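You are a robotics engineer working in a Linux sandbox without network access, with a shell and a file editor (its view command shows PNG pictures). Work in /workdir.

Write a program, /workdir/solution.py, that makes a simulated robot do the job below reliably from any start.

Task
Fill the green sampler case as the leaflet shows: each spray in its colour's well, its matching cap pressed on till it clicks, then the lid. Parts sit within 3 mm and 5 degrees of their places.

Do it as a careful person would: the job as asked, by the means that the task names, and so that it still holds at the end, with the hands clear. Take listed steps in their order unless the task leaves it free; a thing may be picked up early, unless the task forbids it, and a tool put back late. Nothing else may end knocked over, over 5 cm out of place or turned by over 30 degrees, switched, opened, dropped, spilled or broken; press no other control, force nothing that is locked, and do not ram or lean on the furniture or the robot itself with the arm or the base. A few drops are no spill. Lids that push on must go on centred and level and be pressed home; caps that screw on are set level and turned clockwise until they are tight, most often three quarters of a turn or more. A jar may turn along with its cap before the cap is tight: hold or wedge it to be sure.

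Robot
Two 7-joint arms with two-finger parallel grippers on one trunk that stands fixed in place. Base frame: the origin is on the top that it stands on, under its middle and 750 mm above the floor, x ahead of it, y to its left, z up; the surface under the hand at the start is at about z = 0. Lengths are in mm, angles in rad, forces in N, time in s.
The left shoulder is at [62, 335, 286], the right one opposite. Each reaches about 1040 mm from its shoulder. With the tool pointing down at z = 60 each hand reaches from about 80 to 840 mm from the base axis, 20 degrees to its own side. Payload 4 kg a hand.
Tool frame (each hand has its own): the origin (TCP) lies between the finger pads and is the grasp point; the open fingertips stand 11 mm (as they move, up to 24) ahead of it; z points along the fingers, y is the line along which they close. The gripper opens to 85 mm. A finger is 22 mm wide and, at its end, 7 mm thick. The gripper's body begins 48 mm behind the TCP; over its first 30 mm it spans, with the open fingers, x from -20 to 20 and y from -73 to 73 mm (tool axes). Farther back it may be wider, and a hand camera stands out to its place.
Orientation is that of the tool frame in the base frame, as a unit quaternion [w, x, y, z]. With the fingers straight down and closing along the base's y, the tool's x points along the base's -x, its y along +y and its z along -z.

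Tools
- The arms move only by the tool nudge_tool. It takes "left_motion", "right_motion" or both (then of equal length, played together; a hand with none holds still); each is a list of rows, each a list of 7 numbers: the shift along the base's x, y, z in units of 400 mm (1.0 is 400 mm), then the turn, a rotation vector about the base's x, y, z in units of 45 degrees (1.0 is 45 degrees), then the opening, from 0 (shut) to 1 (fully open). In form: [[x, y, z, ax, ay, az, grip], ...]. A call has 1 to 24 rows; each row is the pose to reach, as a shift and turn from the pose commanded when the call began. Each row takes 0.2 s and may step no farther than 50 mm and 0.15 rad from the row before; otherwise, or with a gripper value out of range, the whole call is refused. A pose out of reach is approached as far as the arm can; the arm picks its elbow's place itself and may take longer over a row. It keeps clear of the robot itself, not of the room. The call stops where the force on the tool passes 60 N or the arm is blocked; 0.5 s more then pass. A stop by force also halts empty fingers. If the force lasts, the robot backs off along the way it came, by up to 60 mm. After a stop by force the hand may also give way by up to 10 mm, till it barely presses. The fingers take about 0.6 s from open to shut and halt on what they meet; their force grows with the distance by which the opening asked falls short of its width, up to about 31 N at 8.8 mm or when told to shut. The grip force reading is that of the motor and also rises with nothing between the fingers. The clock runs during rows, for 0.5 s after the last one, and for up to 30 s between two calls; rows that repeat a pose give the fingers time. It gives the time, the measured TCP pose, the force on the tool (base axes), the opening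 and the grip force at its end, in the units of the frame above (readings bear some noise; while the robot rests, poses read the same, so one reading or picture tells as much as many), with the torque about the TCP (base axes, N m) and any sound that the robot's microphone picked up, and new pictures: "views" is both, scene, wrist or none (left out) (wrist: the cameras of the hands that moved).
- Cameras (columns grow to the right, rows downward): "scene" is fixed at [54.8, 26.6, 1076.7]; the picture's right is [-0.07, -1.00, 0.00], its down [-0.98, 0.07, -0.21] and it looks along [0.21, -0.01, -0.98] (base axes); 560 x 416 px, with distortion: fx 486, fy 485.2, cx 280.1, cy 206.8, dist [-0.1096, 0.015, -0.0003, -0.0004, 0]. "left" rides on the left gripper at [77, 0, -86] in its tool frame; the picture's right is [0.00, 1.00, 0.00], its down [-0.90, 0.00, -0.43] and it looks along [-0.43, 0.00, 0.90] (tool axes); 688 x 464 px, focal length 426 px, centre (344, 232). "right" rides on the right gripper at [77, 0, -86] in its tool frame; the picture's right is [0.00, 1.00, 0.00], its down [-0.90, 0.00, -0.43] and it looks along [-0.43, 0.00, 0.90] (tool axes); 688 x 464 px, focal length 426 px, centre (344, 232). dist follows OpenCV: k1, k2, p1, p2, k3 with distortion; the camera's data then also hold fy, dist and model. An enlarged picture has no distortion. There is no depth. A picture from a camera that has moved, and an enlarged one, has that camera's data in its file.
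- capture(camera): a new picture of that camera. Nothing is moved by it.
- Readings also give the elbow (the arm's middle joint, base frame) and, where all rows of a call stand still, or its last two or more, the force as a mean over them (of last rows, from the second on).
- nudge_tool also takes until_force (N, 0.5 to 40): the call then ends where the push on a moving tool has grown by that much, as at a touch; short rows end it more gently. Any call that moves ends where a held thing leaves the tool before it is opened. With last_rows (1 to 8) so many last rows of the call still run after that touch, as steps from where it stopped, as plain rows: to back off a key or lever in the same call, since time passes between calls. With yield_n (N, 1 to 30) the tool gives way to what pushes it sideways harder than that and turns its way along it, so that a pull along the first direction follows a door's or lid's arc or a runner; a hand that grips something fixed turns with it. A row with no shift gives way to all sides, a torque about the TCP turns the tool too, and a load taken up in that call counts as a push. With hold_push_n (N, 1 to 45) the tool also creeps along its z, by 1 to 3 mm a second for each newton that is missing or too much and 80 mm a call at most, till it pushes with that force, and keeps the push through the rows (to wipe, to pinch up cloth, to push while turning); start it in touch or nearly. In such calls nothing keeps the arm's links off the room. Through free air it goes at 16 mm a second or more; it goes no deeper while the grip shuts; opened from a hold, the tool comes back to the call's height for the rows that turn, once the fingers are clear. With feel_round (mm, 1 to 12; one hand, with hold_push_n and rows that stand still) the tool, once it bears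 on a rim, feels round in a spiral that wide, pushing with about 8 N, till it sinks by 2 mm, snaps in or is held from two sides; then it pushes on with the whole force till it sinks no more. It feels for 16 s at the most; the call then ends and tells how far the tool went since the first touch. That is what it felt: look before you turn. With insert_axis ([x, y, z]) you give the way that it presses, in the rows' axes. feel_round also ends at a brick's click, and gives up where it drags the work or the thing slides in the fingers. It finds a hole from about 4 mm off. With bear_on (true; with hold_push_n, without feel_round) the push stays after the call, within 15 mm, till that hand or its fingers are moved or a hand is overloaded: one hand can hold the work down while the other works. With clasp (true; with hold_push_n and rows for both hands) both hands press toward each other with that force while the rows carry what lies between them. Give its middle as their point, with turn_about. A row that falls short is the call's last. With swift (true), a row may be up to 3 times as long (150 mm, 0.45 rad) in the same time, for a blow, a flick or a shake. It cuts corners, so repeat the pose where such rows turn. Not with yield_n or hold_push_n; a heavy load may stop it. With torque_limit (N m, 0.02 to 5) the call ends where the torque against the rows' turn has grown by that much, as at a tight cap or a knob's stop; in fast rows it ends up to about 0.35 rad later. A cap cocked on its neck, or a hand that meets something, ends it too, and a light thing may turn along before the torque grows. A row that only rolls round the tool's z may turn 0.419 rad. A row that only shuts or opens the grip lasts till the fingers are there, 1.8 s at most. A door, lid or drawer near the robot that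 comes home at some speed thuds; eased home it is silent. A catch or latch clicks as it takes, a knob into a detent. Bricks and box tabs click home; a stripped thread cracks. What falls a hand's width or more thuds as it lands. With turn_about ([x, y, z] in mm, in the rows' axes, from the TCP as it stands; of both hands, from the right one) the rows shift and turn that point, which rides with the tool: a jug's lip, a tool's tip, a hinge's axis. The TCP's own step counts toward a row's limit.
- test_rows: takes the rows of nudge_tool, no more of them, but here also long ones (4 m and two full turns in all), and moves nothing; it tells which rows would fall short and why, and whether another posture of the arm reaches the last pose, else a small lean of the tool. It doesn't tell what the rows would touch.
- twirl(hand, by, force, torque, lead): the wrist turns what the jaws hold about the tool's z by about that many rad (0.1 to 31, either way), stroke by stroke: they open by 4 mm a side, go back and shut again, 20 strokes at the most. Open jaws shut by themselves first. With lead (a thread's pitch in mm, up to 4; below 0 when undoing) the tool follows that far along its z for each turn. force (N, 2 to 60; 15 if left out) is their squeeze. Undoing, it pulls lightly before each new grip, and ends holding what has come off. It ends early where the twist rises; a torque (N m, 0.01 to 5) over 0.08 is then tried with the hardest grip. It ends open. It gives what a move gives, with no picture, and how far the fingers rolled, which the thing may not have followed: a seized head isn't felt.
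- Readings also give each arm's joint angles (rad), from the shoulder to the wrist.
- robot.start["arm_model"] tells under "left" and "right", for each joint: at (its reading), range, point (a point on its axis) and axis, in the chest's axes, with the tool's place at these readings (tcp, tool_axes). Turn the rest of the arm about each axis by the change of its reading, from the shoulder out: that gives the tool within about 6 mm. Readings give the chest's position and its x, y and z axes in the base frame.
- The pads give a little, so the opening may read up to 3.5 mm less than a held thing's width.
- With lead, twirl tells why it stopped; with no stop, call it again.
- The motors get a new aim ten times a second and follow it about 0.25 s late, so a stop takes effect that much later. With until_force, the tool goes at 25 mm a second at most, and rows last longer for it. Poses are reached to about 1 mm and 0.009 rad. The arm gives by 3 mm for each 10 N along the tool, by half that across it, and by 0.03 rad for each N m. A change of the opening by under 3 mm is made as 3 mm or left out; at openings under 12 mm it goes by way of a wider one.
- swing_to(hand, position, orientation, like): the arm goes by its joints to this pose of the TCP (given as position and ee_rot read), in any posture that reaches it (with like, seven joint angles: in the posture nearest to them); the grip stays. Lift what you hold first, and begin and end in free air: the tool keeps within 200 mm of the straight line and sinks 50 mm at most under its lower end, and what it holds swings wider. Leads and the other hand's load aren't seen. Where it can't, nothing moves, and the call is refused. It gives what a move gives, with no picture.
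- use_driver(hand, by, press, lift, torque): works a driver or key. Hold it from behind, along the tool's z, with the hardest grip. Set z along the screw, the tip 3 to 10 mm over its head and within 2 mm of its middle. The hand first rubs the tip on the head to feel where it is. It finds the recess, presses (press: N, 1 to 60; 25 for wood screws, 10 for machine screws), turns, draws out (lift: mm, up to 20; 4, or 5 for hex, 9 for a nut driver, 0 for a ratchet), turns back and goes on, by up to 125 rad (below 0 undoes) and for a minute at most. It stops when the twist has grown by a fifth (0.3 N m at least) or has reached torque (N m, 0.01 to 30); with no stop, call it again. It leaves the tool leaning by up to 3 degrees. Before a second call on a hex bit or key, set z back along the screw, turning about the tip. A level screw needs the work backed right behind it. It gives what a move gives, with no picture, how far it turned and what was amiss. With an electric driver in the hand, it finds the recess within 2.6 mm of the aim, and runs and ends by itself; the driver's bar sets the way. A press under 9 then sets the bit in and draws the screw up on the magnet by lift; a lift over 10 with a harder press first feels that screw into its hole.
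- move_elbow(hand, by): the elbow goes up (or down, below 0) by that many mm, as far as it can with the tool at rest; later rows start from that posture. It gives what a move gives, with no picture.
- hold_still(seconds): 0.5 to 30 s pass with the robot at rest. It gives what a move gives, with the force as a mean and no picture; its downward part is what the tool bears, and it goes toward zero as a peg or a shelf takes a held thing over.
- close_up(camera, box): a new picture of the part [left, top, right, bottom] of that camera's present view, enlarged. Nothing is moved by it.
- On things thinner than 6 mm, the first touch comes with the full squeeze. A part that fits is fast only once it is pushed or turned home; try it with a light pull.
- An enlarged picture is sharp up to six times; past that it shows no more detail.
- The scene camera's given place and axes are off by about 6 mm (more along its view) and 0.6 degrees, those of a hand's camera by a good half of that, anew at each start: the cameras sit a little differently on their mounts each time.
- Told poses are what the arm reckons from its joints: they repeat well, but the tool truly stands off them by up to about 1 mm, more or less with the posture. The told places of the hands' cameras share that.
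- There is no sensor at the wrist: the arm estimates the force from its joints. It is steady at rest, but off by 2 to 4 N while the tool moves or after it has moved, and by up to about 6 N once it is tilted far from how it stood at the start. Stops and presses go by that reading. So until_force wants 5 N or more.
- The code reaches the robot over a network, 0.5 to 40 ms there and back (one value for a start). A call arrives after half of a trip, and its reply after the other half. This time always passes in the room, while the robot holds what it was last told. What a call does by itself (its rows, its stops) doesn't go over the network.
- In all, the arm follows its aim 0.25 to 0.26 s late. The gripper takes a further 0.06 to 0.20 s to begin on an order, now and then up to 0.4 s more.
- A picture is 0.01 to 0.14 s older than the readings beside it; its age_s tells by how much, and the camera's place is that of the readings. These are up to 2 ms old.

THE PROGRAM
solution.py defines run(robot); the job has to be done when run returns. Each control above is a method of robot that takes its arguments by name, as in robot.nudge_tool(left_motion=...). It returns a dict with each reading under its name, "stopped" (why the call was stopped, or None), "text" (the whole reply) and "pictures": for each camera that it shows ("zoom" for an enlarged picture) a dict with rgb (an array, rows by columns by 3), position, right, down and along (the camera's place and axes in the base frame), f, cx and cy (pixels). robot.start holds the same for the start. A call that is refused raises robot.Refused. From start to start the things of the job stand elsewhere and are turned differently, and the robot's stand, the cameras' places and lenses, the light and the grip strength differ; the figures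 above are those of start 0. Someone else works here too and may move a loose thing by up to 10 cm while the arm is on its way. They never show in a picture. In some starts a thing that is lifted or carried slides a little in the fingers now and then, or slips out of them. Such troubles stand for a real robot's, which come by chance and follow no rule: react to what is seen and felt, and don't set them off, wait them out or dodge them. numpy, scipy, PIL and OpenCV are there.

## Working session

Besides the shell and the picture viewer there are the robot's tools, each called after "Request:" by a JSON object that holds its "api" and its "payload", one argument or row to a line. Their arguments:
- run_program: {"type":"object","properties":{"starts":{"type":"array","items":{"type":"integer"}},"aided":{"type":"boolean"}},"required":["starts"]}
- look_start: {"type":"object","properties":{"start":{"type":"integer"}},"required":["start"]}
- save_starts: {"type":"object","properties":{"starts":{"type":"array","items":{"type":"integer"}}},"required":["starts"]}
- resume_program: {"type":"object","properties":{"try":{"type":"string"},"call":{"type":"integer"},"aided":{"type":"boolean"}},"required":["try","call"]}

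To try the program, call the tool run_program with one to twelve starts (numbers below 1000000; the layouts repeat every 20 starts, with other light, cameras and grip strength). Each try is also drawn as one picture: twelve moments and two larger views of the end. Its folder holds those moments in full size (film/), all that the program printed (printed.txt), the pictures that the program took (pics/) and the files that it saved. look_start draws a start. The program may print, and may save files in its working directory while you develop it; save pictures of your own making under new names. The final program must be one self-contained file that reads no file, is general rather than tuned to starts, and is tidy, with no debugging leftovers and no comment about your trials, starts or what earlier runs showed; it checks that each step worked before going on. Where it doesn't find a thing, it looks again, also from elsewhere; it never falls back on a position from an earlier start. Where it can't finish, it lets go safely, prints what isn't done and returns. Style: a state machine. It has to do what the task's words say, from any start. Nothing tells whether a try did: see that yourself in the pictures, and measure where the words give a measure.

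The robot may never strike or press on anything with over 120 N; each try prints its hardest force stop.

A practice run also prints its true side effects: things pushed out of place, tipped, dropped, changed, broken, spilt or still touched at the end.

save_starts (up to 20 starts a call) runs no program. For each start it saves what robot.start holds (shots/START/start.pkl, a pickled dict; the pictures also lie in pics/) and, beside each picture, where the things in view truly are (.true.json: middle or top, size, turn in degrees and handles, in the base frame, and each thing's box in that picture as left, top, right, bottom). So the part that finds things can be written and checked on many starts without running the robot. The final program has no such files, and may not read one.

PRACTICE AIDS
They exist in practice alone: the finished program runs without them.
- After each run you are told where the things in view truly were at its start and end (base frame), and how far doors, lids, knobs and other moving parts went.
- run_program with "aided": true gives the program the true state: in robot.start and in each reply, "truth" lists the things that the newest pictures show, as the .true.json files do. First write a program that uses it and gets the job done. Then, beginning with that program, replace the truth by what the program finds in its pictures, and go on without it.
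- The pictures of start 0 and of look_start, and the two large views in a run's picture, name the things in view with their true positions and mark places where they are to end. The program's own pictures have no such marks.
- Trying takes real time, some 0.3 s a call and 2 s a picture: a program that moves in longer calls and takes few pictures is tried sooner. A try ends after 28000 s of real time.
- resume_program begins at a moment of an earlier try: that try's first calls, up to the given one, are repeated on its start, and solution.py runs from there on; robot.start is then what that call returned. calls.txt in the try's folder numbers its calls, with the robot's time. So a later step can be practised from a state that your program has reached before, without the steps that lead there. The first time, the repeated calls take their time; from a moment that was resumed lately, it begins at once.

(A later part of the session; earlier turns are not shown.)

View /workdir/my/sc0.png

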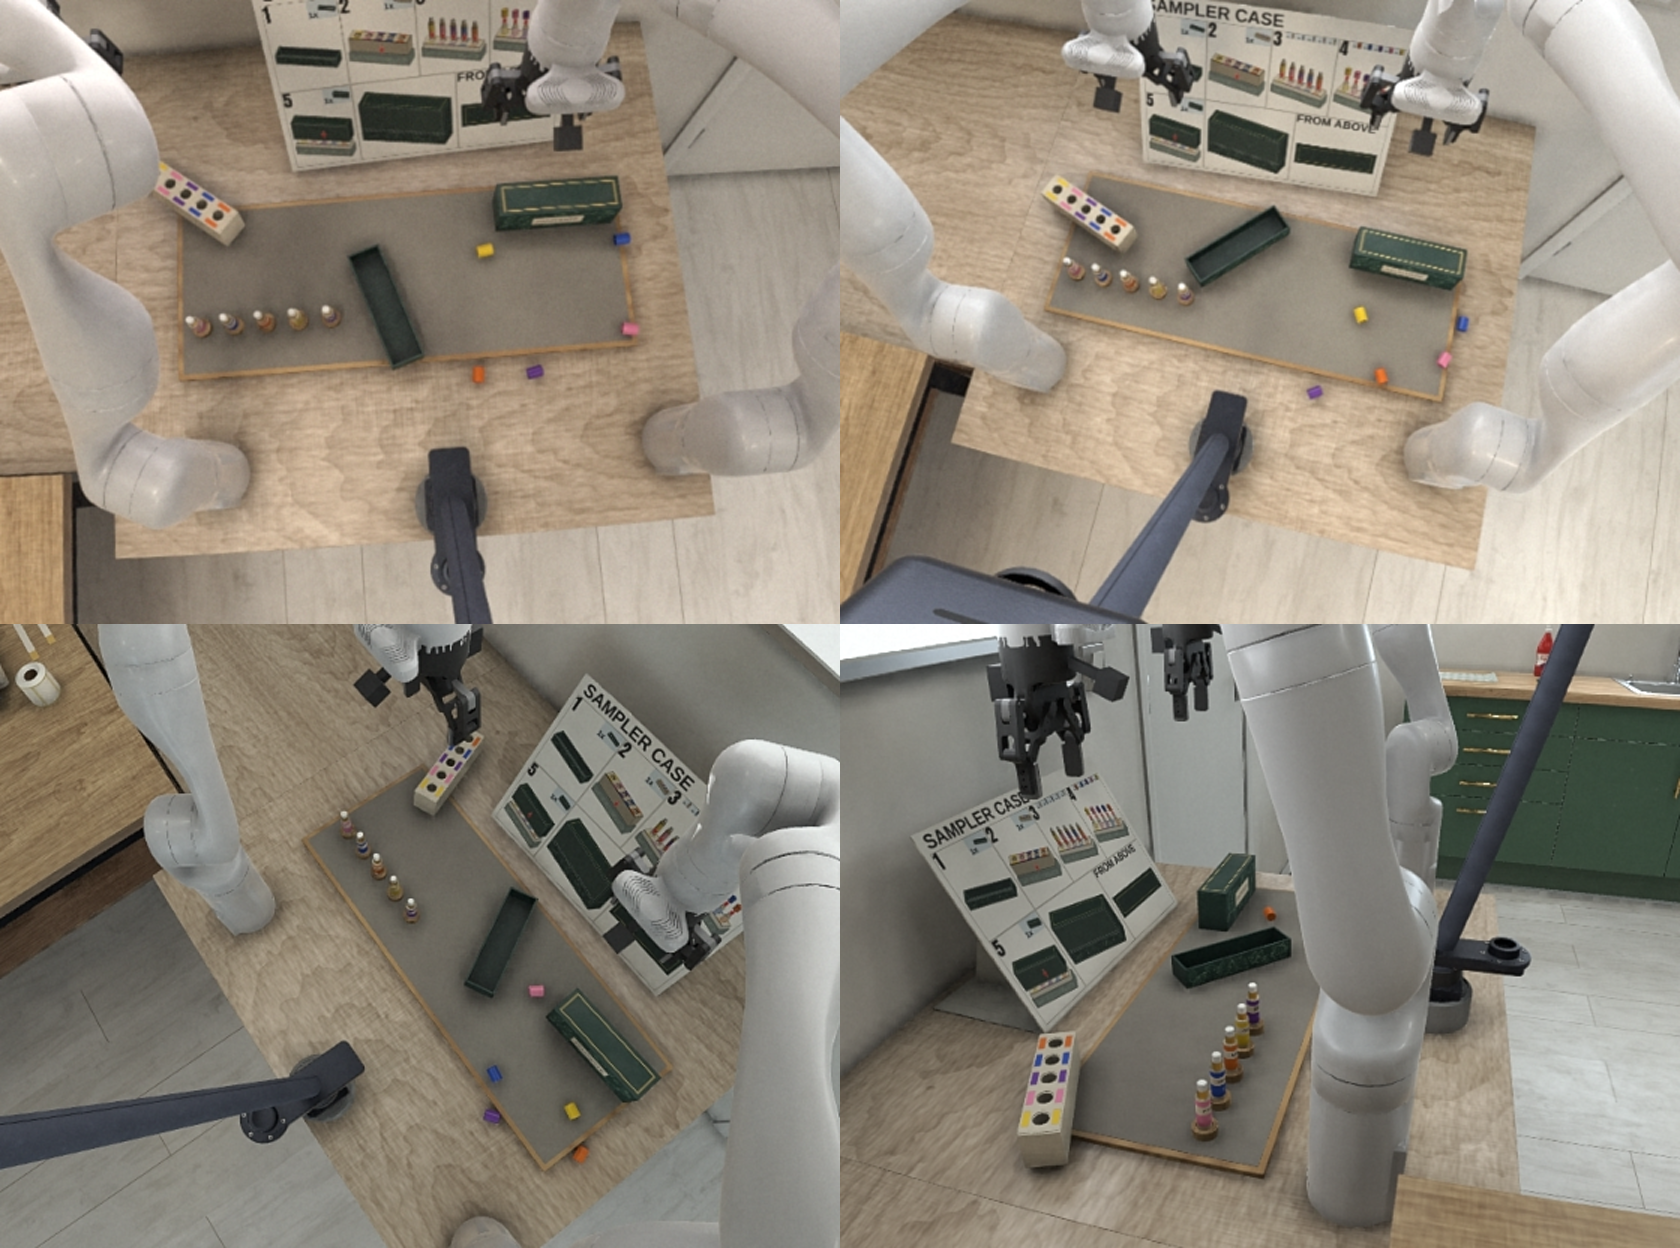

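View /workdir/my/sc4.png

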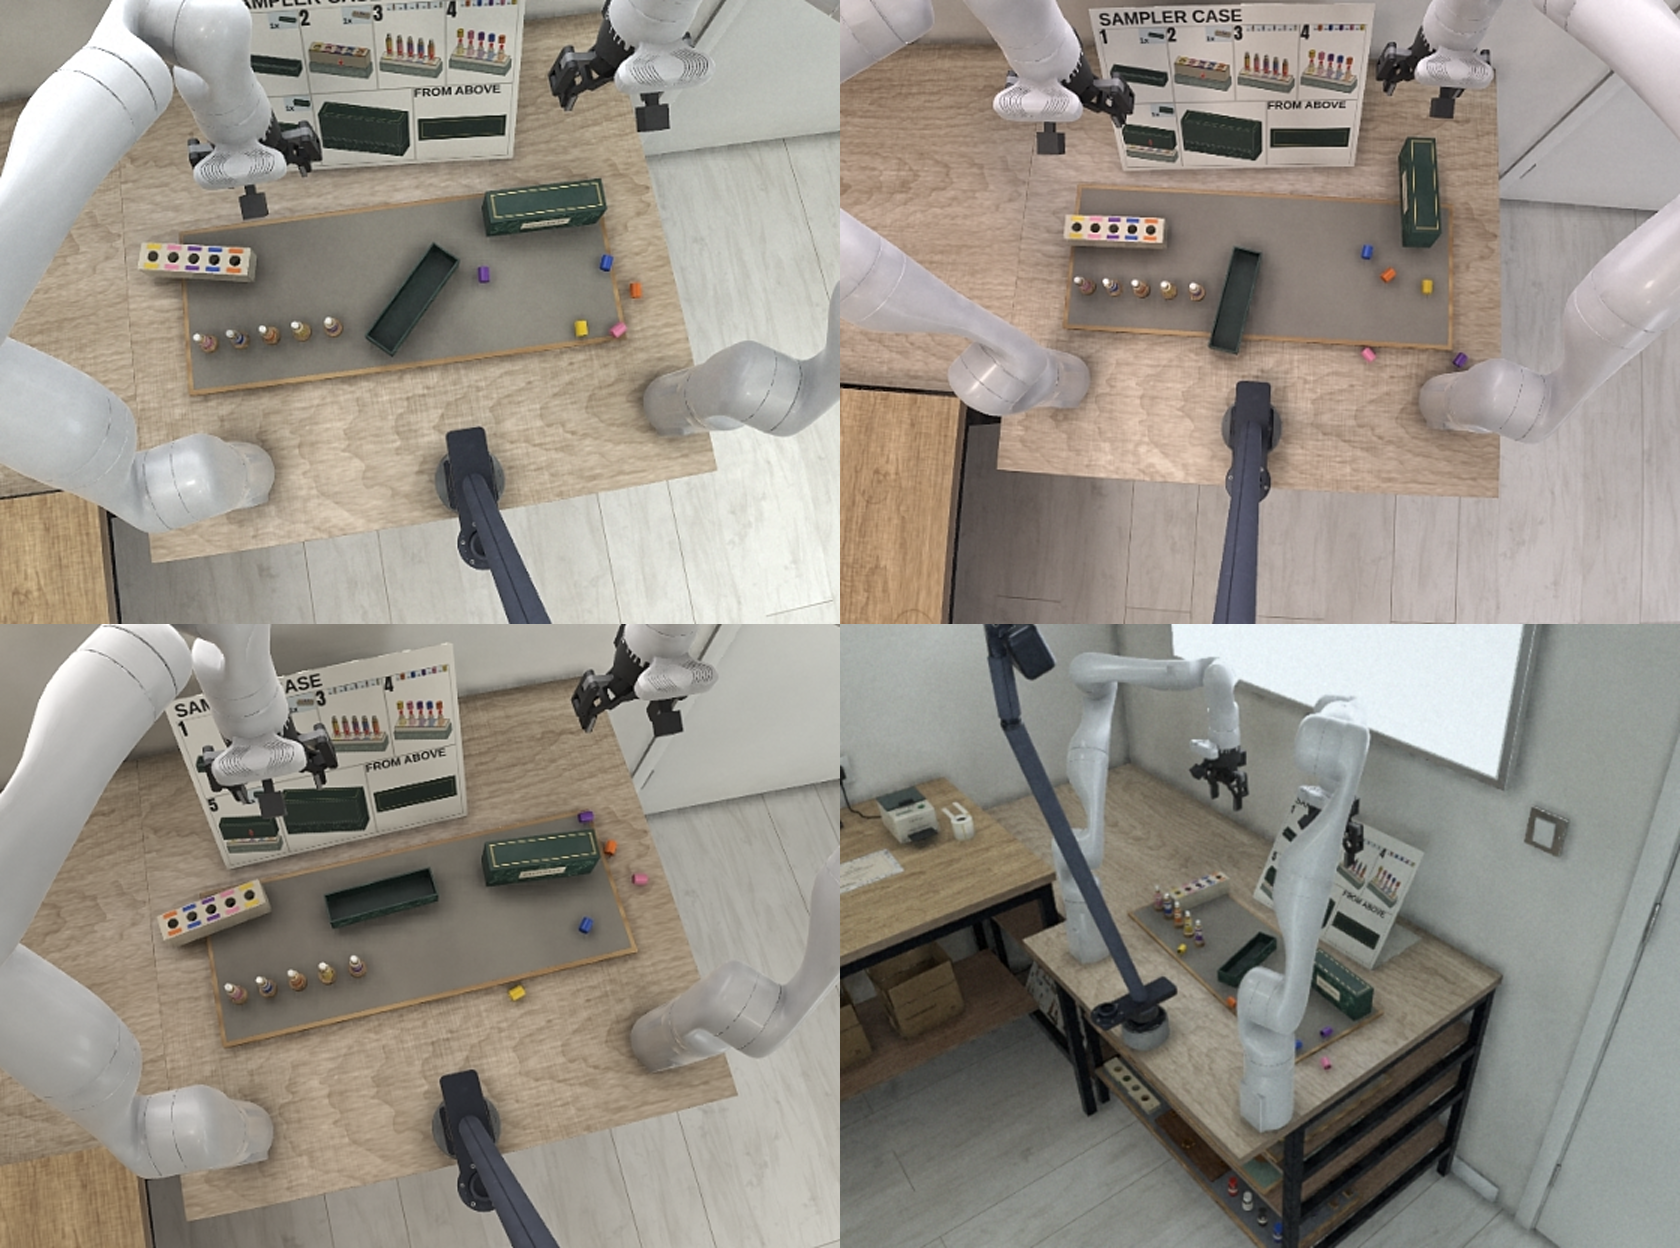

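```bash
cd /workdir; cat > lib0.py <<'EOF'
import numpy as np, cv2, pickle
from scipy.spatial.transform import Rotation as Rot
def q2R(q): return Rot.from_quat([q[1],q[2],q[3],q[0]]).as_matrix()
def R2q(R):
    x,y,z,w=Rot.from_matrix(R).as_quat(); return [w,x,y,z]
DOWN=np.diag([-1.,1.,-1.])
def Rz(a): return Rot.from_euler('z',a,degrees=True).as_matrix()
def Ry(a): return Rot.from_euler('y',a,degrees=True).as_matrix()
def Rx(a): return Rot.from_euler('x',a,degrees=True).as_matrix()
class B:
    def __init__(s,robot):
        s.r=robot; s.last=robot.start; s.g={'left':1.,'right':1.}; s.n=0
    def pose(s,h): return np.array(s.last[h+'_position']),q2R(s.last[h+'_ee_rot'])
    def go(s,h,p,R=None,g=None,step=45,**kw):
        p0,R0=s.pose(h)
        if R is None: R=R0
        if g is not None: s.g[h]=g
        d=np.array(p,float)-p0; rv=Rot.from_matrix(R@R0.T).as_rotvec()
        n=max(1,int(np.ceil(max(np.linalg.norm(d)/step,np.linalg.norm(rv)/0.14))))
        rows=[list(d*k/n/400)+list(rv*k/n/(np.pi/4))+[s.g[h]] for k in range(1,n+1)]
        if n>24:
            s.last=s.r.nudge_tool(**{h+'_motion':rows[:24]}); return s.go(h,p,R,g,step,**kw)
        s.last=s.r.nudge_tool(**{h+'_motion':rows},**kw)
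        print(h,'go',np.round(p),'->',s.last[h+'_position'],s.last['stopped'],s.last[h+'_joint angles'],s.last[h+'_force'],s.last[h+'_finger_gap'])
        return s.last
    def snap(s,h,name):
        r=s.r.capture(camera=h); p=r['pictures'][h]; pickle.dump(p,open(name+'.pkl','wb')); cv2.imwrite(name+'.png',p['rgb'][...,::-1]); return p
    def zoom(s,h,box,name):
        r=s.r.close_up(camera=h,box=box); p=r['pictures']['zoom']; pickle.dump(p,open(name+'.pkl','wb')); cv2.imwrite(name+'.png',p['rgb'][...,::-1]); print({k:(v if k!='rgb' else v.shape) for k,v in p.items()}); return p
EOF
cat lib0.py > solution.py; cat >> solution.py <<'EOF'
def run(robot):
    b=B(robot)
    print(dir(robot))
    b.go('right',[400,0,330],Ry(-25)@DOWN)
    print(b.last['text']); print(b.last.keys())
    b.snap('right','leaf')
    b.zoom('right',[100,0,590,330],'leafz')
    b.zoom('right',[100,100,360,330],'leafz1')
    b.zoom('right',[330,100,590,330],'leafz2')
    b.zoom('right',[100,0,360,200],'leafz3')
    b.zoom('right',[330,0,590,200],'leafz4')
    b.go('right',[300,-200,250],Ry(20)@DOWN)
    b.snap('right','caps')
    b.go('left',[330,250,250],Ry(20)@DOWN)
    b.snap('left','sprays')
    b.go('left',[330,250,150],Ry(30)@DOWN)
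    b.snap('left','sprays2')
EOF
```

```text
(no output)
```

Request:
{"api": "run_program", "payload": {
  "starts": [0],
  "aided": true
}}

```text
start 0: the program ran to its end; ended at 6 s after 13 calls; force stops 0; side effects: none; picture: runs/002_start0/film.png
truly, at the start (base frame, mm): sampler case middle [284.0, 73.0, 25.0], turned -162.0 degrees; foam insert middle [469.0, 359.0, 32.0], turned -129.0 degrees; sampler lid middle [417.0, -188.0, 44.0], turned -90.0 degrees; yellow sample spray middle [275.0, 202.0, 44.0], turned -90.0 degrees; pink sample spray middle [274.0, 346.0, 44.0], turned -90.0 degrees; purple sample spray middle [275.0, 154.0, 44.0], turned -90.0 degrees; blue sample spray middle [274.0, 298.0, 44.0], turned -90.0 degrees; orange sample spray middle [275.0, 250.0, 44.0], turned -90.0 degrees; yellow spray cap middle [361.0, -80.0, 18.0], turned -169.0 degrees; pink spray cap middle [226.0, -283.0, 18.0], turned 167.0 degrees; purple spray cap middle [175.0, -137.0, 8.0], turned -166.0 degrees; blue spray cap middle [364.0, -289.0, 18.0], turned -174.0 degrees; orange spray cap middle [177.0, -55.0, 9.0], turned 172.0 degrees; sampler leaflet middle [622.0, 0.0, 133.0], turned -87.0 degrees; sampler kit board middle [333.0, 46.0, 11.0], turned -90.0 degrees
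truly, at the end (base frame, mm): sampler case middle [284.0, 73.0, 25.0], turned -162.0 degrees; foam insert middle [469.0, 359.0, 32.0], turned -129.0 degrees; sampler lid middle [417.0, -188.0, 44.0], turned -90.0 degrees; yellow sample spray middle [275.0, 202.0, 44.0], turned -90.0 degrees; pink sample spray middle [274.0, 346.0, 44.0], turned -90.0 degrees; purple sample spray middle [275.0, 154.0, 44.0], turned -90.0 degrees; blue sample spray middle [274.0, 298.0, 44.0], turned -90.0 degrees; orange sample spray middle [275.0, 250.0, 44.0], turned -90.0 degrees; yellow spray cap middle [361.0, -80.0, 18.0], turned -169.0 degrees; pink spray cap middle [226.0, -283.0, 18.0], turned 167.0 degrees; purple spray cap middle [175.0, -137.0, 8.0], turned -166.0 degrees; blue spray cap middle [364.0, -289.0, 18.0], turned -174.0 degrees; orange spray cap middle [177.0, -55.0, 9.0], turned 172.0 degrees; sampler kit board middle [333.0, 46.0, 11.0], turned -90.0 degrees; sampler leaflet middle [622.0, 0.0, 133.0], turned -87.0 degrees
2]
right_force: [-0.5, -0.2, -0.7]
right_ft_torque: [-0.08, 0.01, -0.16]
right_finger_gap: 85.3
right_finger_force: 0.1
right_joint angles: [0.487, 0.281, -0.677, 1.618, 0.623, 1.178, 1.799]
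right_elbow: [163.1, -282.9, 691.1]
right joints allow a turn about the tool's z of: [5.061, -1.745]
chest position: [0.1, 0.1, 285.9]
chest axes: [[1.0, 0.0, 0.0], [0.0, 1.0, 0.0], [0.0, 0.0, 1.0]]
dict_keys(['stopped', 'text', 'time', 'left_position', 'left_ee_rot', 'left_force', 'left_ft_torque', 'left_finger_gap', 'left_finger_force', 'left_joint angles', 'left_elbow', 'right_position', 'right_ee_rot', 'right_force', 'right_ft_torque', 'right_finger_gap', 'right_finger_force', 'right_joint angles', 'right_elbow', "right joints allow a turn about the tool's z of", 'chest position', 'chest axes', 'truth', 'pictures'])
{'position': array([293.8,   0.7, 374.3]), 'right': array([ 0.0035,  1.    , -0.0032]), 'down': array([6.366e-01, 3.000e-04, 7.711e-01]), 'along': array([ 0.7712, -0.0048, -0.6366]), 'f': 598.4, 'cx': 342.6, 'cy': 325.7, 'age_s': 0.034, 'rgb': (464, 688, 3)}
{'position': array([293.8,   0.7, 374.4]), 'right': array([ 0.0032,  1.    , -0.0027]), 'down': array([6.363e-01, 1.000e-04, 7.714e-01]), 'along': array([ 0.7715, -0.0042, -0.6363]), 'f': 859.8, 'cx': 574.0, 'cy': 266.3, 'age_s': 0.03, 'rgb': (464, 688, 3)}
{'position': array([293.7,   0.8, 374.8]), 'right': array([ 0.003 ,  1.    , -0.0018]), 'down': array([ 6.355e-01, -5.000e-04,  7.720e-01]), 'along': array([ 0.772 , -0.0035, -0.6355]), 'f': 859.8, 'cx': 110.0, 'cy': 266.3, 'age_s': 0.037, 'rgb': (464, 688, 3)}
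{'position': array([293.7,   0.8, 375. ]), 'right': array([ 0.0028,  1.    , -0.0013]), 'down': array([ 6.354e-01, -6.000e-04,  7.721e-01]), 'along': array([ 0.7721, -0.003 , -0.6354]), 'f': 988.8, 'cx': 608.5, 'cy': 538.2, 'age_s': 0.044, 'rgb': (464, 688, 3)}
{'position': array([293.7,   0.7, 375. ]), 'right': array([ 0.0026,  1.    , -0.0011]), 'down': array([ 6.355e-01, -7.000e-04,  7.720e-01]), 'along': array([ 0.772 , -0.0027, -0.6355]), 'f': 988.8, 'cx': 74.9, 'cy': 538.2, 'age_s': 0.04, 'rgb': (464, 688, 3)}
right go [ 300 -200  250] -> [299.3, -200.6, 251.0] None [-0.175, 0.291, -0.66, 1.843, 0.005, 1.372, 2.653] [0.2, -0.3, -0.4] 85.3
left go [330 250 250] -> [329.3, 250.6, 250.1] None [1.03, 0.401, 1.133, 1.84, -0.318, 1.494, -2.92] [0.6, -1.2, 0.0] 85.3
left go [330 250 150] -> [330.1, 250.0, 149.9] None [0.808, 0.707, 0.969, 1.869, -0.473, 1.433, -2.747] [1.8, -0.5, 0.6] 85.3
```

```bash
cd /workdir; ls -R runs/002_start0; head -30 runs/002_start0/printed.txt; cat runs/002_start0/calls.txt
```

```text
runs/002_start0:
calls.txt
caps.pkl
caps.png
film
film.png
leaf.pkl
leaf.png
leafz.pkl
leafz.png
leafz1.pkl
leafz1.png
leafz2.pkl
leafz2.png
leafz3.pkl
leafz3.png
leafz4.pkl
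leafz4.png
pics
printed.txt
solution.py
sprays.pkl
sprays.png
sprays2.pkl
sprays2.png

runs/002_start0/film:
00_0s.png
01_0s.png
02_0s.png
03_5s.png
04_5s.png
05_5s.png
06_5s.png
07_5s.png
08_5s.png
09_6s.png
10_6s.png
11_6s.png

runs/002_start0/pics:
000_left.json
000_left.png
000_right.json
000_right.png
000_scene.json
000_scene.png
002_right.json
002_right.png
003_zoom.json
003_zoom.png
004_zoom.json
004_zoom.png
005_zoom.json
005_zoom.png
006_zoom.json
006_zoom.png
007_zoom.json
007_zoom.png
009_right.json
009_right.png
012_left.json
012_left.png
014_left.json
014_left.png
['Refused', '__class__', '__delattr__', '__dict__', '__dir__', '__doc__', '__eq__', '__firstlineno__', '__format__', '__ge__', '__getattr__', '__getattribute__', '__getstate__', '__gt__', '__hash__', '__init__', '__init_subclass__', '__le__', '__lt__', '__module__', '__ne__', '__new__', '__reduce__', '__reduce_ex__', '__repr__', '__setattr__', '__sizeof__', '__static_attributes__', '__str__', '__subclasshook__', '__weakref__', '_answer', '_n', 'start']
right go [400   0 330] -> [399.9, -0.1, 329.4] None [0.487, 0.281, -0.677, 1.618, 0.623, 1.178, 1.799] [-0.5, -0.2, -0.7] 85.3
time: 1.4
left_position: [525.2, 418.5, 292.1]
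left_ee_rot: [0.0, 0.0, 1.0, 0.001]
left_force: [-0.2, 0.1, 0.0]
left_ft_torque: [0.01, -0.04, 0.02]
left_finger_gap: 85.3
left_finger_force: 0.1
left_joint angles: [0.415, 0.534, 1.016, 1.414, -0.45, 1.44, -2.548]
left_elbow: [263.9, 249.1, 644.9]
right_position: [399.9, -0.1, 329.4]
right_ee_rot: [0.216, 0.002, 0.976, -0.002]
right_force: [-0.5, -0.2, -0.7]
right_ft_torque: [-0.08, 0.01, -0.16]
right_finger_gap: 85.3
right_finger_force: 0.1
right_joint angles: [0.487, 0.281, -0.677, 1.618, 0.623, 1.178, 1.799]
right_elbow: [163.1, -282.9, 691.1]
right joints allow a turn about the tool's z of: [5.061, -1.745]
chest position: [0.1, 0.1, 285.9]
chest axes: [[1.0, 0.0, 0.0], [0.0, 1.0, 0.0], [0.0, 0.0, 1.0]]
dict_keys(['stopped', 'text', 'time', 'left_position', 'left_ee_rot', 'left_force', 'left_ft_torque', 'left_finger_gap', 'left_finger_force', 'left_joint angles', 'left_elbow', 'right_position', 'right_ee_rot', 'right_force', 'right_ft_torque', 'right_finger_gap', 'right_finger_force', 'right_joint angles', 'right_elbow', "right joints allow a turn about the tool's z of", 'chest position', 'chest axes', 'truth', 'pictures'])
{'position': array([293.8,   0.7, 374.3]), 'right': array([ 0.0035,  1.    , -0.0032]), 'down': array([6.366e-01, 3.000e-04, 7.711e-01]), 'along': array([ 0.7712, -0.0048, -0.6366]), 'f': 598.4, 'cx': 342.6, 'cy': 325.7, 'age_s': 0.034, 'rgb': (464, 688, 3)}
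{'position': array([293.8,   0.7, 374.4]), 'right': array([ 0.0032,  1.    , -0.0027]), 'down': array([6.363e-01, 1.000e-04, 7.714e-01]), 'along': array([ 0.7715, -0.0042, -0.6363]), 'f': 859.8, 'cx': 574.0, 'cy': 266.3, 'age_s': 0.03, 'rgb': (464, 688, 3)}
{'position': array([293.7,   0.8, 374.8]), 'right': array([ 0.003 ,  1.    , -0.0018]), 'down': array([ 6.355e-01, -5.000e-04,  7.720e-01]), 'along': array([ 0.772 , -0.0035, -0.6355]), 'f': 859.8, 'cx': 110.0, 'cy': 266.3, 'age_s': 0.037, 'rgb': (464, 688, 3)}
{'position': array([293.7,   0.8, 375. ]), 'right': array([ 0.0028,  1.    , -0.0013]), 'down': array([ 6.354e-01, -6.000e-04,  7.721e-01]), 'along': array([ 0.7721, -0.003 , -0.6354]), 'f': 988.8, 'cx': 608.5, 'cy': 538.2, 'age_s': 0.044, 'rgb': (464, 688, 3)}
{'position': array([293.7,   0.7, 375. ]), 'right': array([ 0.0026,  1.    , -0.0011]), 'down': array([ 6.355e-01, -7.000e-04,  7.720e-01]), 'along': array([ 0.772 , -0.0027, -0.6355]), 'f': 988.8, 'cx': 74.9, 'cy': 538.2, 'age_s': 0.04, 'rgb': (464, 688, 3)}
right go [ 300 -200  250] -> [299.3, -200.6, 251.0] None [-0.175, 0.291, -0.66, 1.843, 0.005, 1.372, 2.653] [0.2, -0.3, -0.4] 85.3
left go [330 250 250] -> [329.3, 250.6, 250.1] None [1.03, 0.401, 1.133, 1.84, -0.318, 1.494, -2.92] [0.6, -1.2, 0.0] 85.3
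1 1.4 s nudge_tool
2 1.4 s capture
3 1.4 s close_up
4 1.4 s close_up
5 1.5 s close_up
6 1.5 s close_up
7 1.5 s close_up
8 3.3 s nudge_tool
9 3.3 s capture
10 5.2 s nudge_tool
11 5.2 s capture
12 6.5 s nudge_tool
13 6.5 s capture
```

```bash
cd /workdir/runs/002_start0; python3 -c "
import cv2,numpy as np
r=lambda n:cv2.rotate(cv2.imread(n+'.png'),cv2.ROTATE_180)
cv2.imwrite('../../my/a.png',np.vstack([np.hstack([r('leaf'),r('leafz')]),np.hstack([r('leafz2'),r('leafz1')]),np.hstack([r('leafz4'),r('leafz3')])]))
cv2.imwrite('../../my/b.png',np.vstack([np.hstack([r('caps'),r('sprays')]),np.hstack([r('sprays2'),r('sprays2')*0])]))
"
```

```text
(no output)
```

View /workdir/my/a.png

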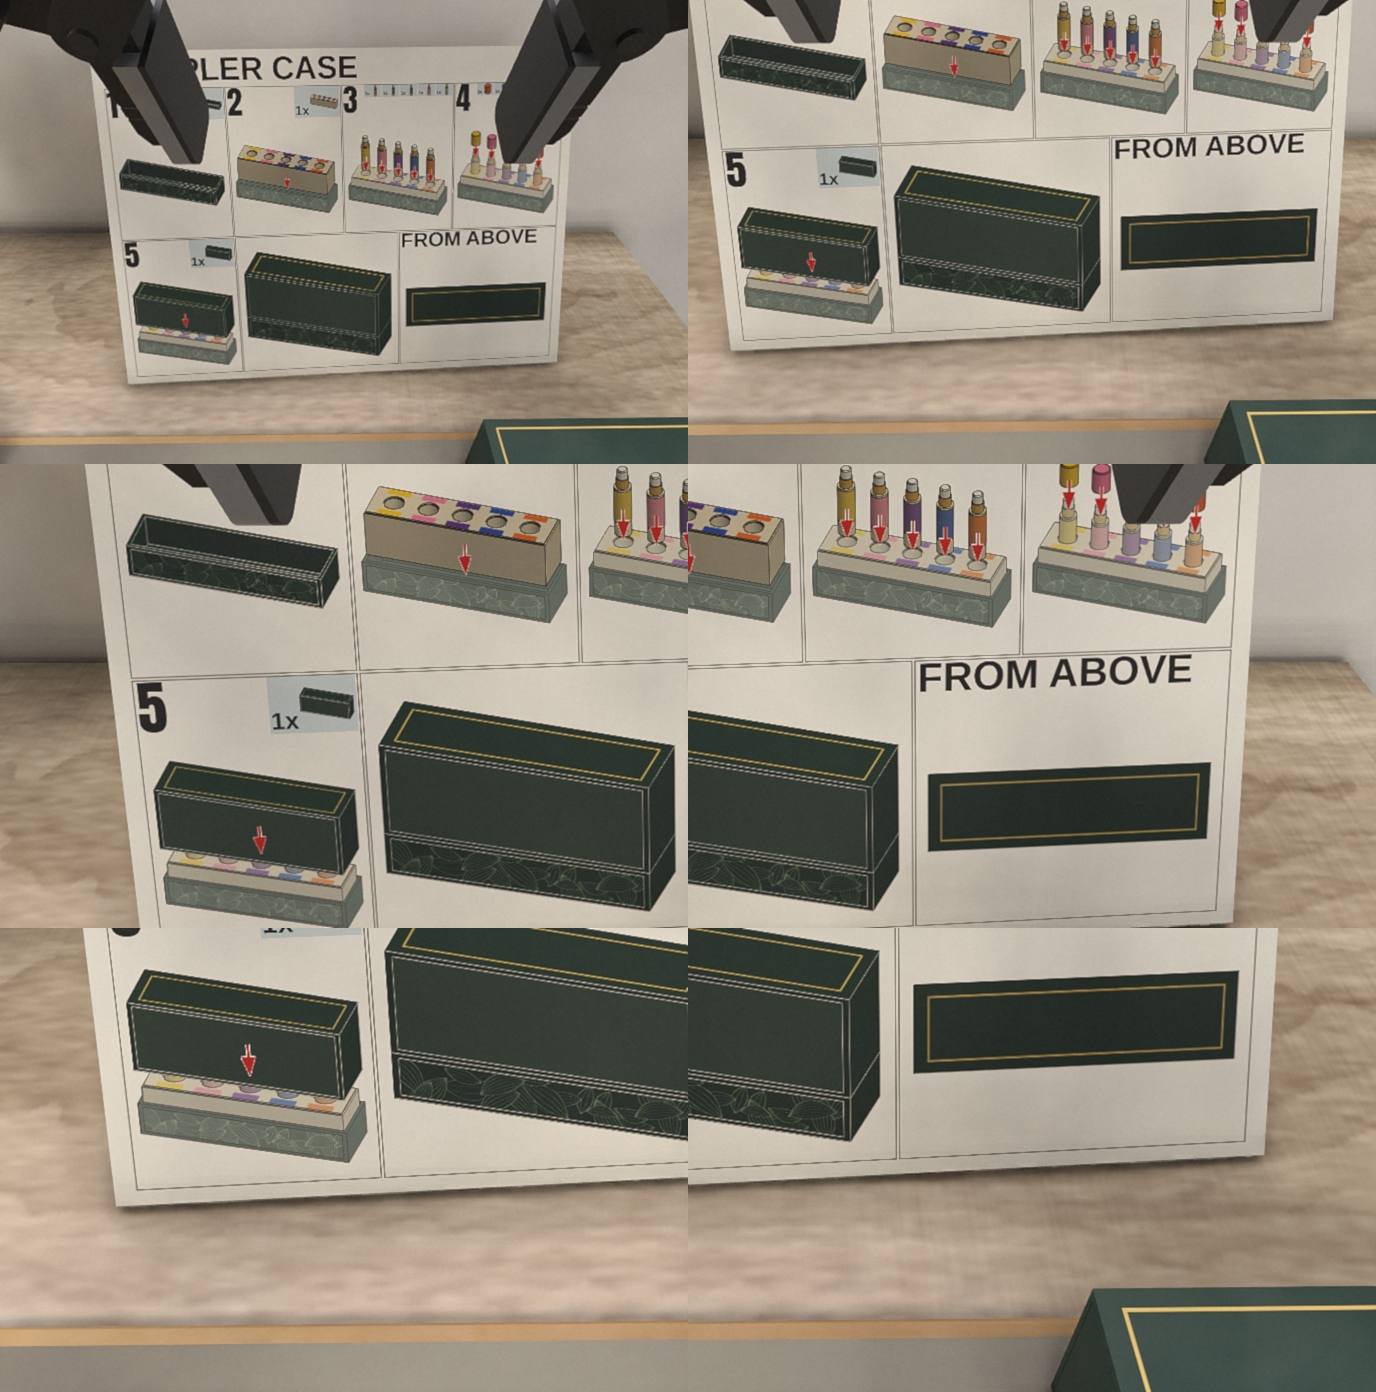

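View /workdir/my/b.png

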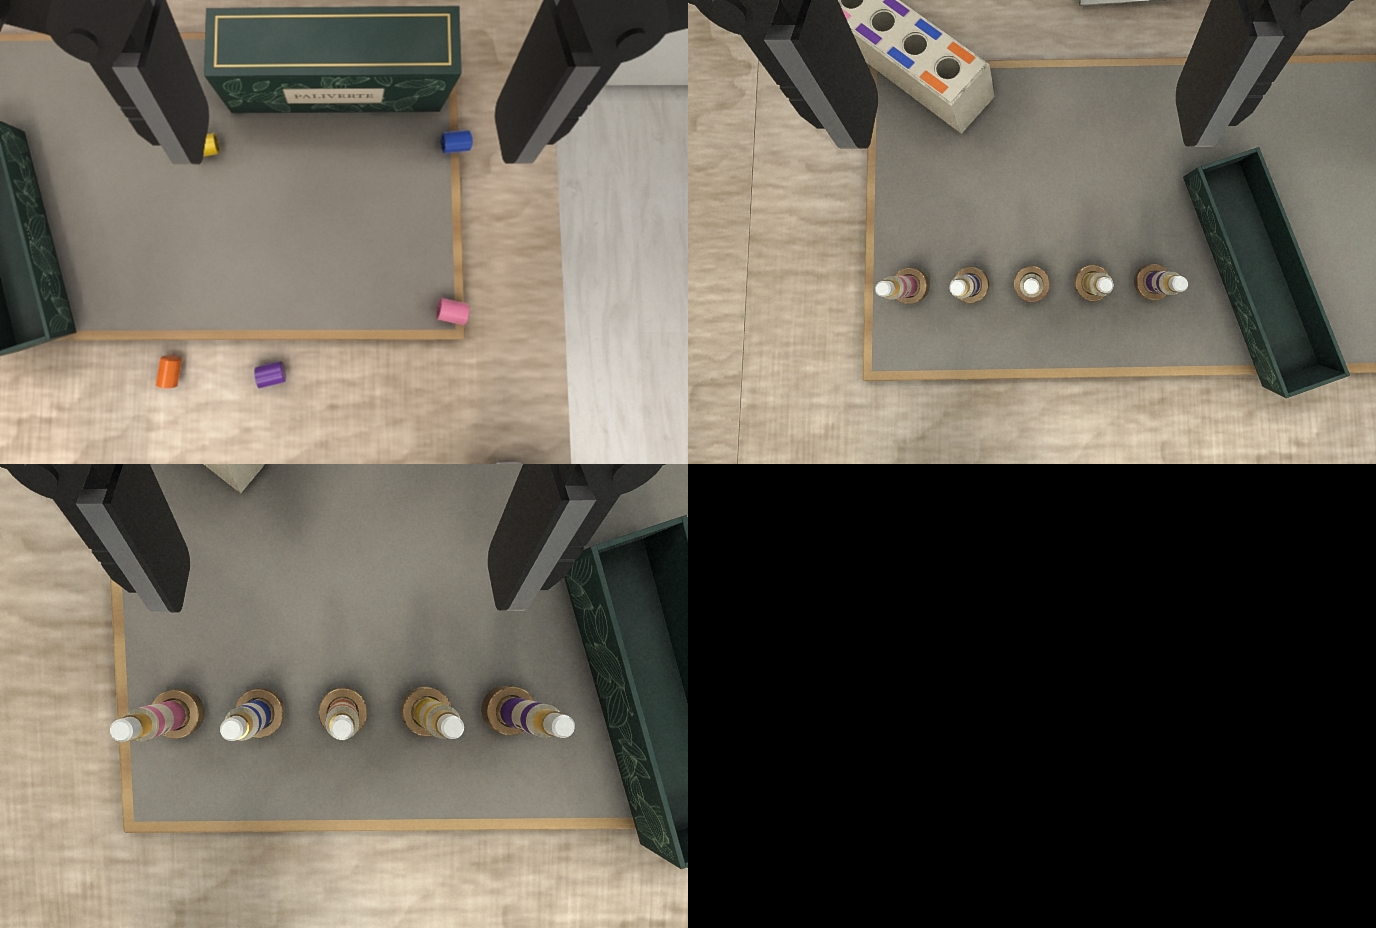

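```bash
cd /workdir; python3 -c "
import pickle
for s in range(20):
    d=pickle.load(open(f'shots/{s}/start.pkl','rb'))
    print(s,[ (c,d['pictures'][c]['f'],d['pictures'][c]['rgb'].shape[:2],'dist' in d['pictures'][c]) for c in ('left','right')], d['left_ee_rot'],d['left_joint angles'],d['right_joint angles'])
" | cut -c1-260
cat > lib0.py <<'EOF'
import numpy as np, cv2, pickle
from scipy.spatial.transform import Rotation as Rot
def q2R(q): return Rot.from_quat([q[1],q[2],q[3],q[0]]).as_matrix()
def R2q(R):
    x,y,z,w=Rot.from_matrix(R).as_quat(); return [w,x,y,z]
DOWN=np.diag([-1.,1.,-1.])
def Rz(a): return Rot.from_euler('z',a,degrees=True).as_matrix()
def Ry(a): return Rot.from_euler('y',a,degrees=True).as_matrix()
def Rx(a): return Rot.from_euler('x',a,degrees=True).as_matrix()
CAMP=np.array([77,0,-86.]); CAMA=np.array([-0.43,0,0.9029])
class B:
    def __init__(s,robot):
        s.r=robot; s.last=robot.start; s.g={h:min(1,s.last[h+'_finger_gap']/85) for h in ('left','right')}; s.cmd={h:s.pose(h) for h in s.g}
    def pose(s,h): return np.array(s.last[h+'_position']),q2R(s.last[h+'_ee_rot'])
    def go(s,h,p=None,R=None,g=None,step=45,hold=0,quiet=False,**kw):
        p0,R0=s.cmd[h]
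        if R is None: R=R0
        if p is None: p=p0
        if g is not None: s.g[h]=g
        d=np.array(p,float)-p0; rv=Rot.from_matrix(R@R0.T).as_rotvec()
        n=max(1,int(np.ceil(max(np.linalg.norm(d)/step,np.linalg.norm(rv)/0.14))))
        rows=[list(d*k/n/400)+list(rv*k/n/(np.pi/4))+[s.g[h]] for k in range(1,n+1)]
        rows+=[rows[-1]]*hold
        if len(rows)>24:
            m=min(24,n-1) if n>1 else 1
            s.last=s.r.nudge_tool(**{h+'_motion':rows[:m]},**kw); s.cmd[h]=(p0+d*m/n,Rot.from_rotvec(rv*m/n).as_matrix()@R0)
            if s.last['stopped']: s.cmd[h]=s.pose(h); print('STOP',s.last['stopped']); return s.last
            return s.go(h,p,R,g,step,hold,quiet,**kw)
        s.last=s.r.nudge_tool(**{h+'_motion':rows},**kw)
        s.cmd[h]=(np.array(p,float),R)
        pm,Rm=s.pose(h)
        if not quiet: print(h,'go',np.round(p,1),'err',np.round(pm-p,1),np.round(Rot.from_matrix(Rm@R.T).as_rotvec(degrees=True),2),s.last['stopped'],s.last[h+'_force'],s.last[h+'_finger_gap'])
        if s.last['stopped']: s.cmd[h]=s.pose(h)
        return s.last
    def still(s,h,t):
        s.last=s.r.hold_still(seconds=t); pm,Rm=s.pose(h); p,R=s.cmd[h]
        print('  still err',np.round(pm-p,1),np.round(Rot.from_matrix(Rm@R.T).as_rotvec(degrees=True),2),s.last[h+'_force'])
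    def look(s,h,target,dist,yaw,pitch,**kw):
        "camera axis aimed at target; pitch = angle of the camera axis from straight down"
        R=Rz(yaw)@Ry(25.5-pitch)@DOWN
        p=np.array(target,float)-R@CAMA*dist-R@CAMP
        s.go(h,p,R,hold=3,**kw)
    def save(s,r,p,name):
        p=dict(p); p['read']={k:v for k,v in r.items() if k not in('pictures','text')}
        pickle.dump(p,open(name+'.pkl','wb')); cv2.imwrite(name+'.png',p['rgb'][...,::-1]); return p
    def snap(s,h,name):
        r=s.r.capture(camera=h); return s.save(r,r['pictures'][h],name)
    def zoom(s,h,box,name):
        r=s.r.close_up(camera=h,box=box); return s.save(r,r['pictures']['zoom'],name)
    def zc(s,h,k,name,u=344,v=232):
        return s.zoom(h,[u-344/k,v-232/k,u+344/k,v+232/k],name)
EOF
cat lib0.py > solution.py; cat >> solution.py <<'EOF'
def run(robot):
    b=B(robot)
    b.go('left',[330,330,300])
    for t in (0.5,0.5,1): b.still('left',t)
    b.look('left',[275,250,45],220,0,55); b.still('left',1); b.snap('left','s1'); b.zc('left',2.5,'s2')
    b.go('left',[330,330,300],DOWN)
    b.look('left',[469,359,55],220,0,0); b.still('left',1);b.snap('left','i1'); b.zc('left',4,'i2')
    b.look('left',[469,359,35],250,-30,50); b.snap('left','i3')
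    b.go('left',[330,330,300],DOWN)
    b.look('left',[284,73,41],220,0,0); b.snap('left','c1')
    b.look('left',[284,73,25],250,-70,45); b.snap('left','c2')
    b.go('left',[330,330,300],DOWN)
    b.look('right',[361,-80,18],200,0,0); b.zc('right',5,'k1')
    b.look('right',[361,-80,18],250,90,45); b.zc('right',6,'k2')
    b.look('right',[417,-188,44],280,90,45); b.snap('right','l1')
    b.look('right',[417,-188,44],280,0,45); b.snap('right','l2')
    b.look('right',[284,73,25],250,70,45); b.snap('right','c3')
    b.look('right',[177,-55,9],250,0,0); b.zc('right',6,'k3')
    b.look('right',[417,-188,44],280,-70,35); b.snap('right','l3')
    b.look('right',[361,-80,18],250,-70,40); b.zc('right',6,'k4')
    print(b.last['truth'][:2])
EOF
```

```text
0 [('left', 426.2, (464, 688), False), ('right', 426.2, (464, 688), False)] [0.0, -0.001, 1.0, 0.0] [0.415, 0.534, 1.016, 1.412, -0.452, 1.44, -2.548] [0.002, 0.375, -0.682, 1.508, 0.239, 1.342, 2.435]
1 [('left', 426.2, (464, 688), False), ('right', 426.2, (464, 688), False)] [0.001, 0.0, 1.0, -0.001] [-0.084, 0.225, -0.543, 1.653, 0.12, 1.295, 2.66] [-0.129, 0.325, -0.766, 1.515, 0.227, 1.393, 2.491]
2 [('left', 426.2, (464, 688), False), ('right', 426.2, (464, 688), False)] [0.0, -0.001, 1.0, 0.0] [2.178, -0.511, 1.353, 1.676, 0.499, 1.585, 2.293] [0.162, 0.414, -0.536, 1.497, 0.215, 1.29, 2.421]
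3 [('left', 426.2, (464, 688), False), ('right', 426.2, (464, 688), False)] [0.0, -0.001, 1.0, 0.0] [0.049, 0.284, -0.529, 1.447, 0.143, 1.447, 2.562] [-0.614, 0.349, -1.295, 1.534, 0.335, 1.511, 2.457]
4 [('left', 426.2, (464, 688), False), ('right', 426.2, (464, 688), False)] [0.0, 0.0, 1.0, 0.0] [-0.175, 0.279, -0.668, 1.749, 0.187, 1.178, 2.594] [-0.562, 0.368, -1.269, 1.541, 0.353, 1.491, 2.428]
5 [('left', 426.2, (464, 688), False), ('right', 426.2, (464, 688), False)] [0.001, 0.001, 1.0, 0.0] [2.274, -0.592, 1.375, 1.731, 0.581, 1.545, 2.19] [-0.323, 0.541, -0.909, 1.531, 0.438, 1.285, 2.499]
6 [('left', 426.2, (464, 688), False), ('right', 426.2, (464, 688), False)] [-0.001, -0.001, 1.0, -0.001] [-0.009, 0.321, -0.634, 1.48, 0.188, 1.401, 2.508] [-0.787, 0.639, -1.506, 1.574, 0.637, 1.529, 2.407]
7 [('left', 426.2, (464, 688), False), ('right', 426.2, (464, 688), False)] [0.0, -0.001, 1.0, 0.0] [2.313, -0.824, 1.398, 1.663, 0.81, 1.634, 2.213] [0.298, 0.407, -0.398, 1.374, 0.157, 1.391, 2.447]
8 [('left', 426.2, (464, 688), False), ('right', 426.2, (464, 688), False)] [0.0, -0.001, 1.0, 0.0] [-0.138, 0.298, -0.691, 1.649, 0.197, 1.265, 2.55] [-0.621, 0.572, -1.302, 1.508, 0.555, 1.482, 2.454]
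9 [('left', 426.2, (464, 688), False), ('right', 426.2, (464, 688), False)] [0.001, 0.0, 1.0, 0.0] [-0.878, 0.536, -1.681, 1.73, 0.534, 1.489, 2.272] [0.354, 0.415, -0.33, 1.382, 0.134, 1.365, 2.456]
10 [('left', 426.2, (464, 688), False), ('right', 426.2, (464, 688), False)] [0.0, 0.0, 1.0, 0.001] [0.497, 0.429, 0.969, 1.51, -0.356, 1.388, -2.649] [0.581, 0.262, -0.19, 1.449, 0.049, 1.435, 2.372]
11 [('left', 426.2, (464, 688), False), ('right', 426.2, (464, 688), False)] [-0.001, 0.001, 1.0, 0.002] [-0.068, 0.253, -0.614, 1.454, 0.147, 1.484, 2.601] [-0.182, 0.312, -0.812, 1.503, 0.225, 1.422, 2.503]
12 [('left', 426.2, (464, 688), False), ('right', 426.2, (464, 688), False)] [0.0, -0.001, 1.0, 0.0] [0.108, 0.328, -0.527, 1.408, 0.164, 1.449, 2.508] [-0.124, 0.335, -0.763, 1.536, 0.236, 1.365, 2.478]
13 [('left', 426.2, (464, 688), False), ('right', 426.2, (464, 688), False)] [-0.001, -0.001, 1.0, 0.0] [0.251, 0.162, -0.445, 1.531, 0.07, 1.466, 2.44] [-0.154, 0.318, -0.784, 1.513, 0.227, 1.405, 2.499]
14 [('left', 426.2, (464, 688), False), ('right', 426.2, (464, 688), False)] [0.001, 0.001, 1.0, 0.0] [-0.349, 0.387, -0.698, 1.632, 0.262, 1.218, 2.74] [0.012, 0.361, -0.646, 1.513, 0.218, 1.342, 2.463]
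15 [('left', 426.2, (464, 688), False), ('right', 426.2, (464, 688), False)] [0.0, -0.001, 1.0, 0.0] [-0.068, 0.403, -0.782, 1.543, 0.29, 1.316, 2.393] [-0.588, 0.609, -1.361, 1.436, 0.595, 1.564, 2.409]
16 [('left', 426.2, (464, 688), False), ('right', 426.2, (464, 688), False)] [0.0, 0.0, 1.0, 0.0] [0.089, 0.354, -0.552, 1.508, 0.187, 1.333, 2.484] [-0.168, 0.323, -0.782, 1.583, 0.234, 1.33, 2.498]
17 [('left', 426.2, (464, 688), False), ('right', 426.2, (464, 688), False)] [0.0, 0.0, 1.0, 0.0] [-0.581, 0.737, -1.328, 1.501, 0.716, 1.461, 2.379] [0.396, 0.211, -0.337, 1.55, 0.07, 1.393, 2.402]
18 [('left', 426.2, (464, 688), False), ('right', 426.2, (464, 688), False)] [0.0, 0.001, 1.0, 0.0] [-0.045, 0.278, -0.588, 1.583, 0.157, 1.33, 2.58] [-0.208, 0.354, -0.808, 1.705, 0.272, 1.199, 2.471]
19 [('left', 426.2, (464, 688), False), ('right', 426.2, (464, 688), False)] [0.0, -0.001, 1.0, 0.0] [-0.045, 0.236, -0.543, 1.559, 0.122, 1.381, 2.632] [-0.496, 0.513, -1.124, 1.445, 0.464, 1.468, 2.519]
```

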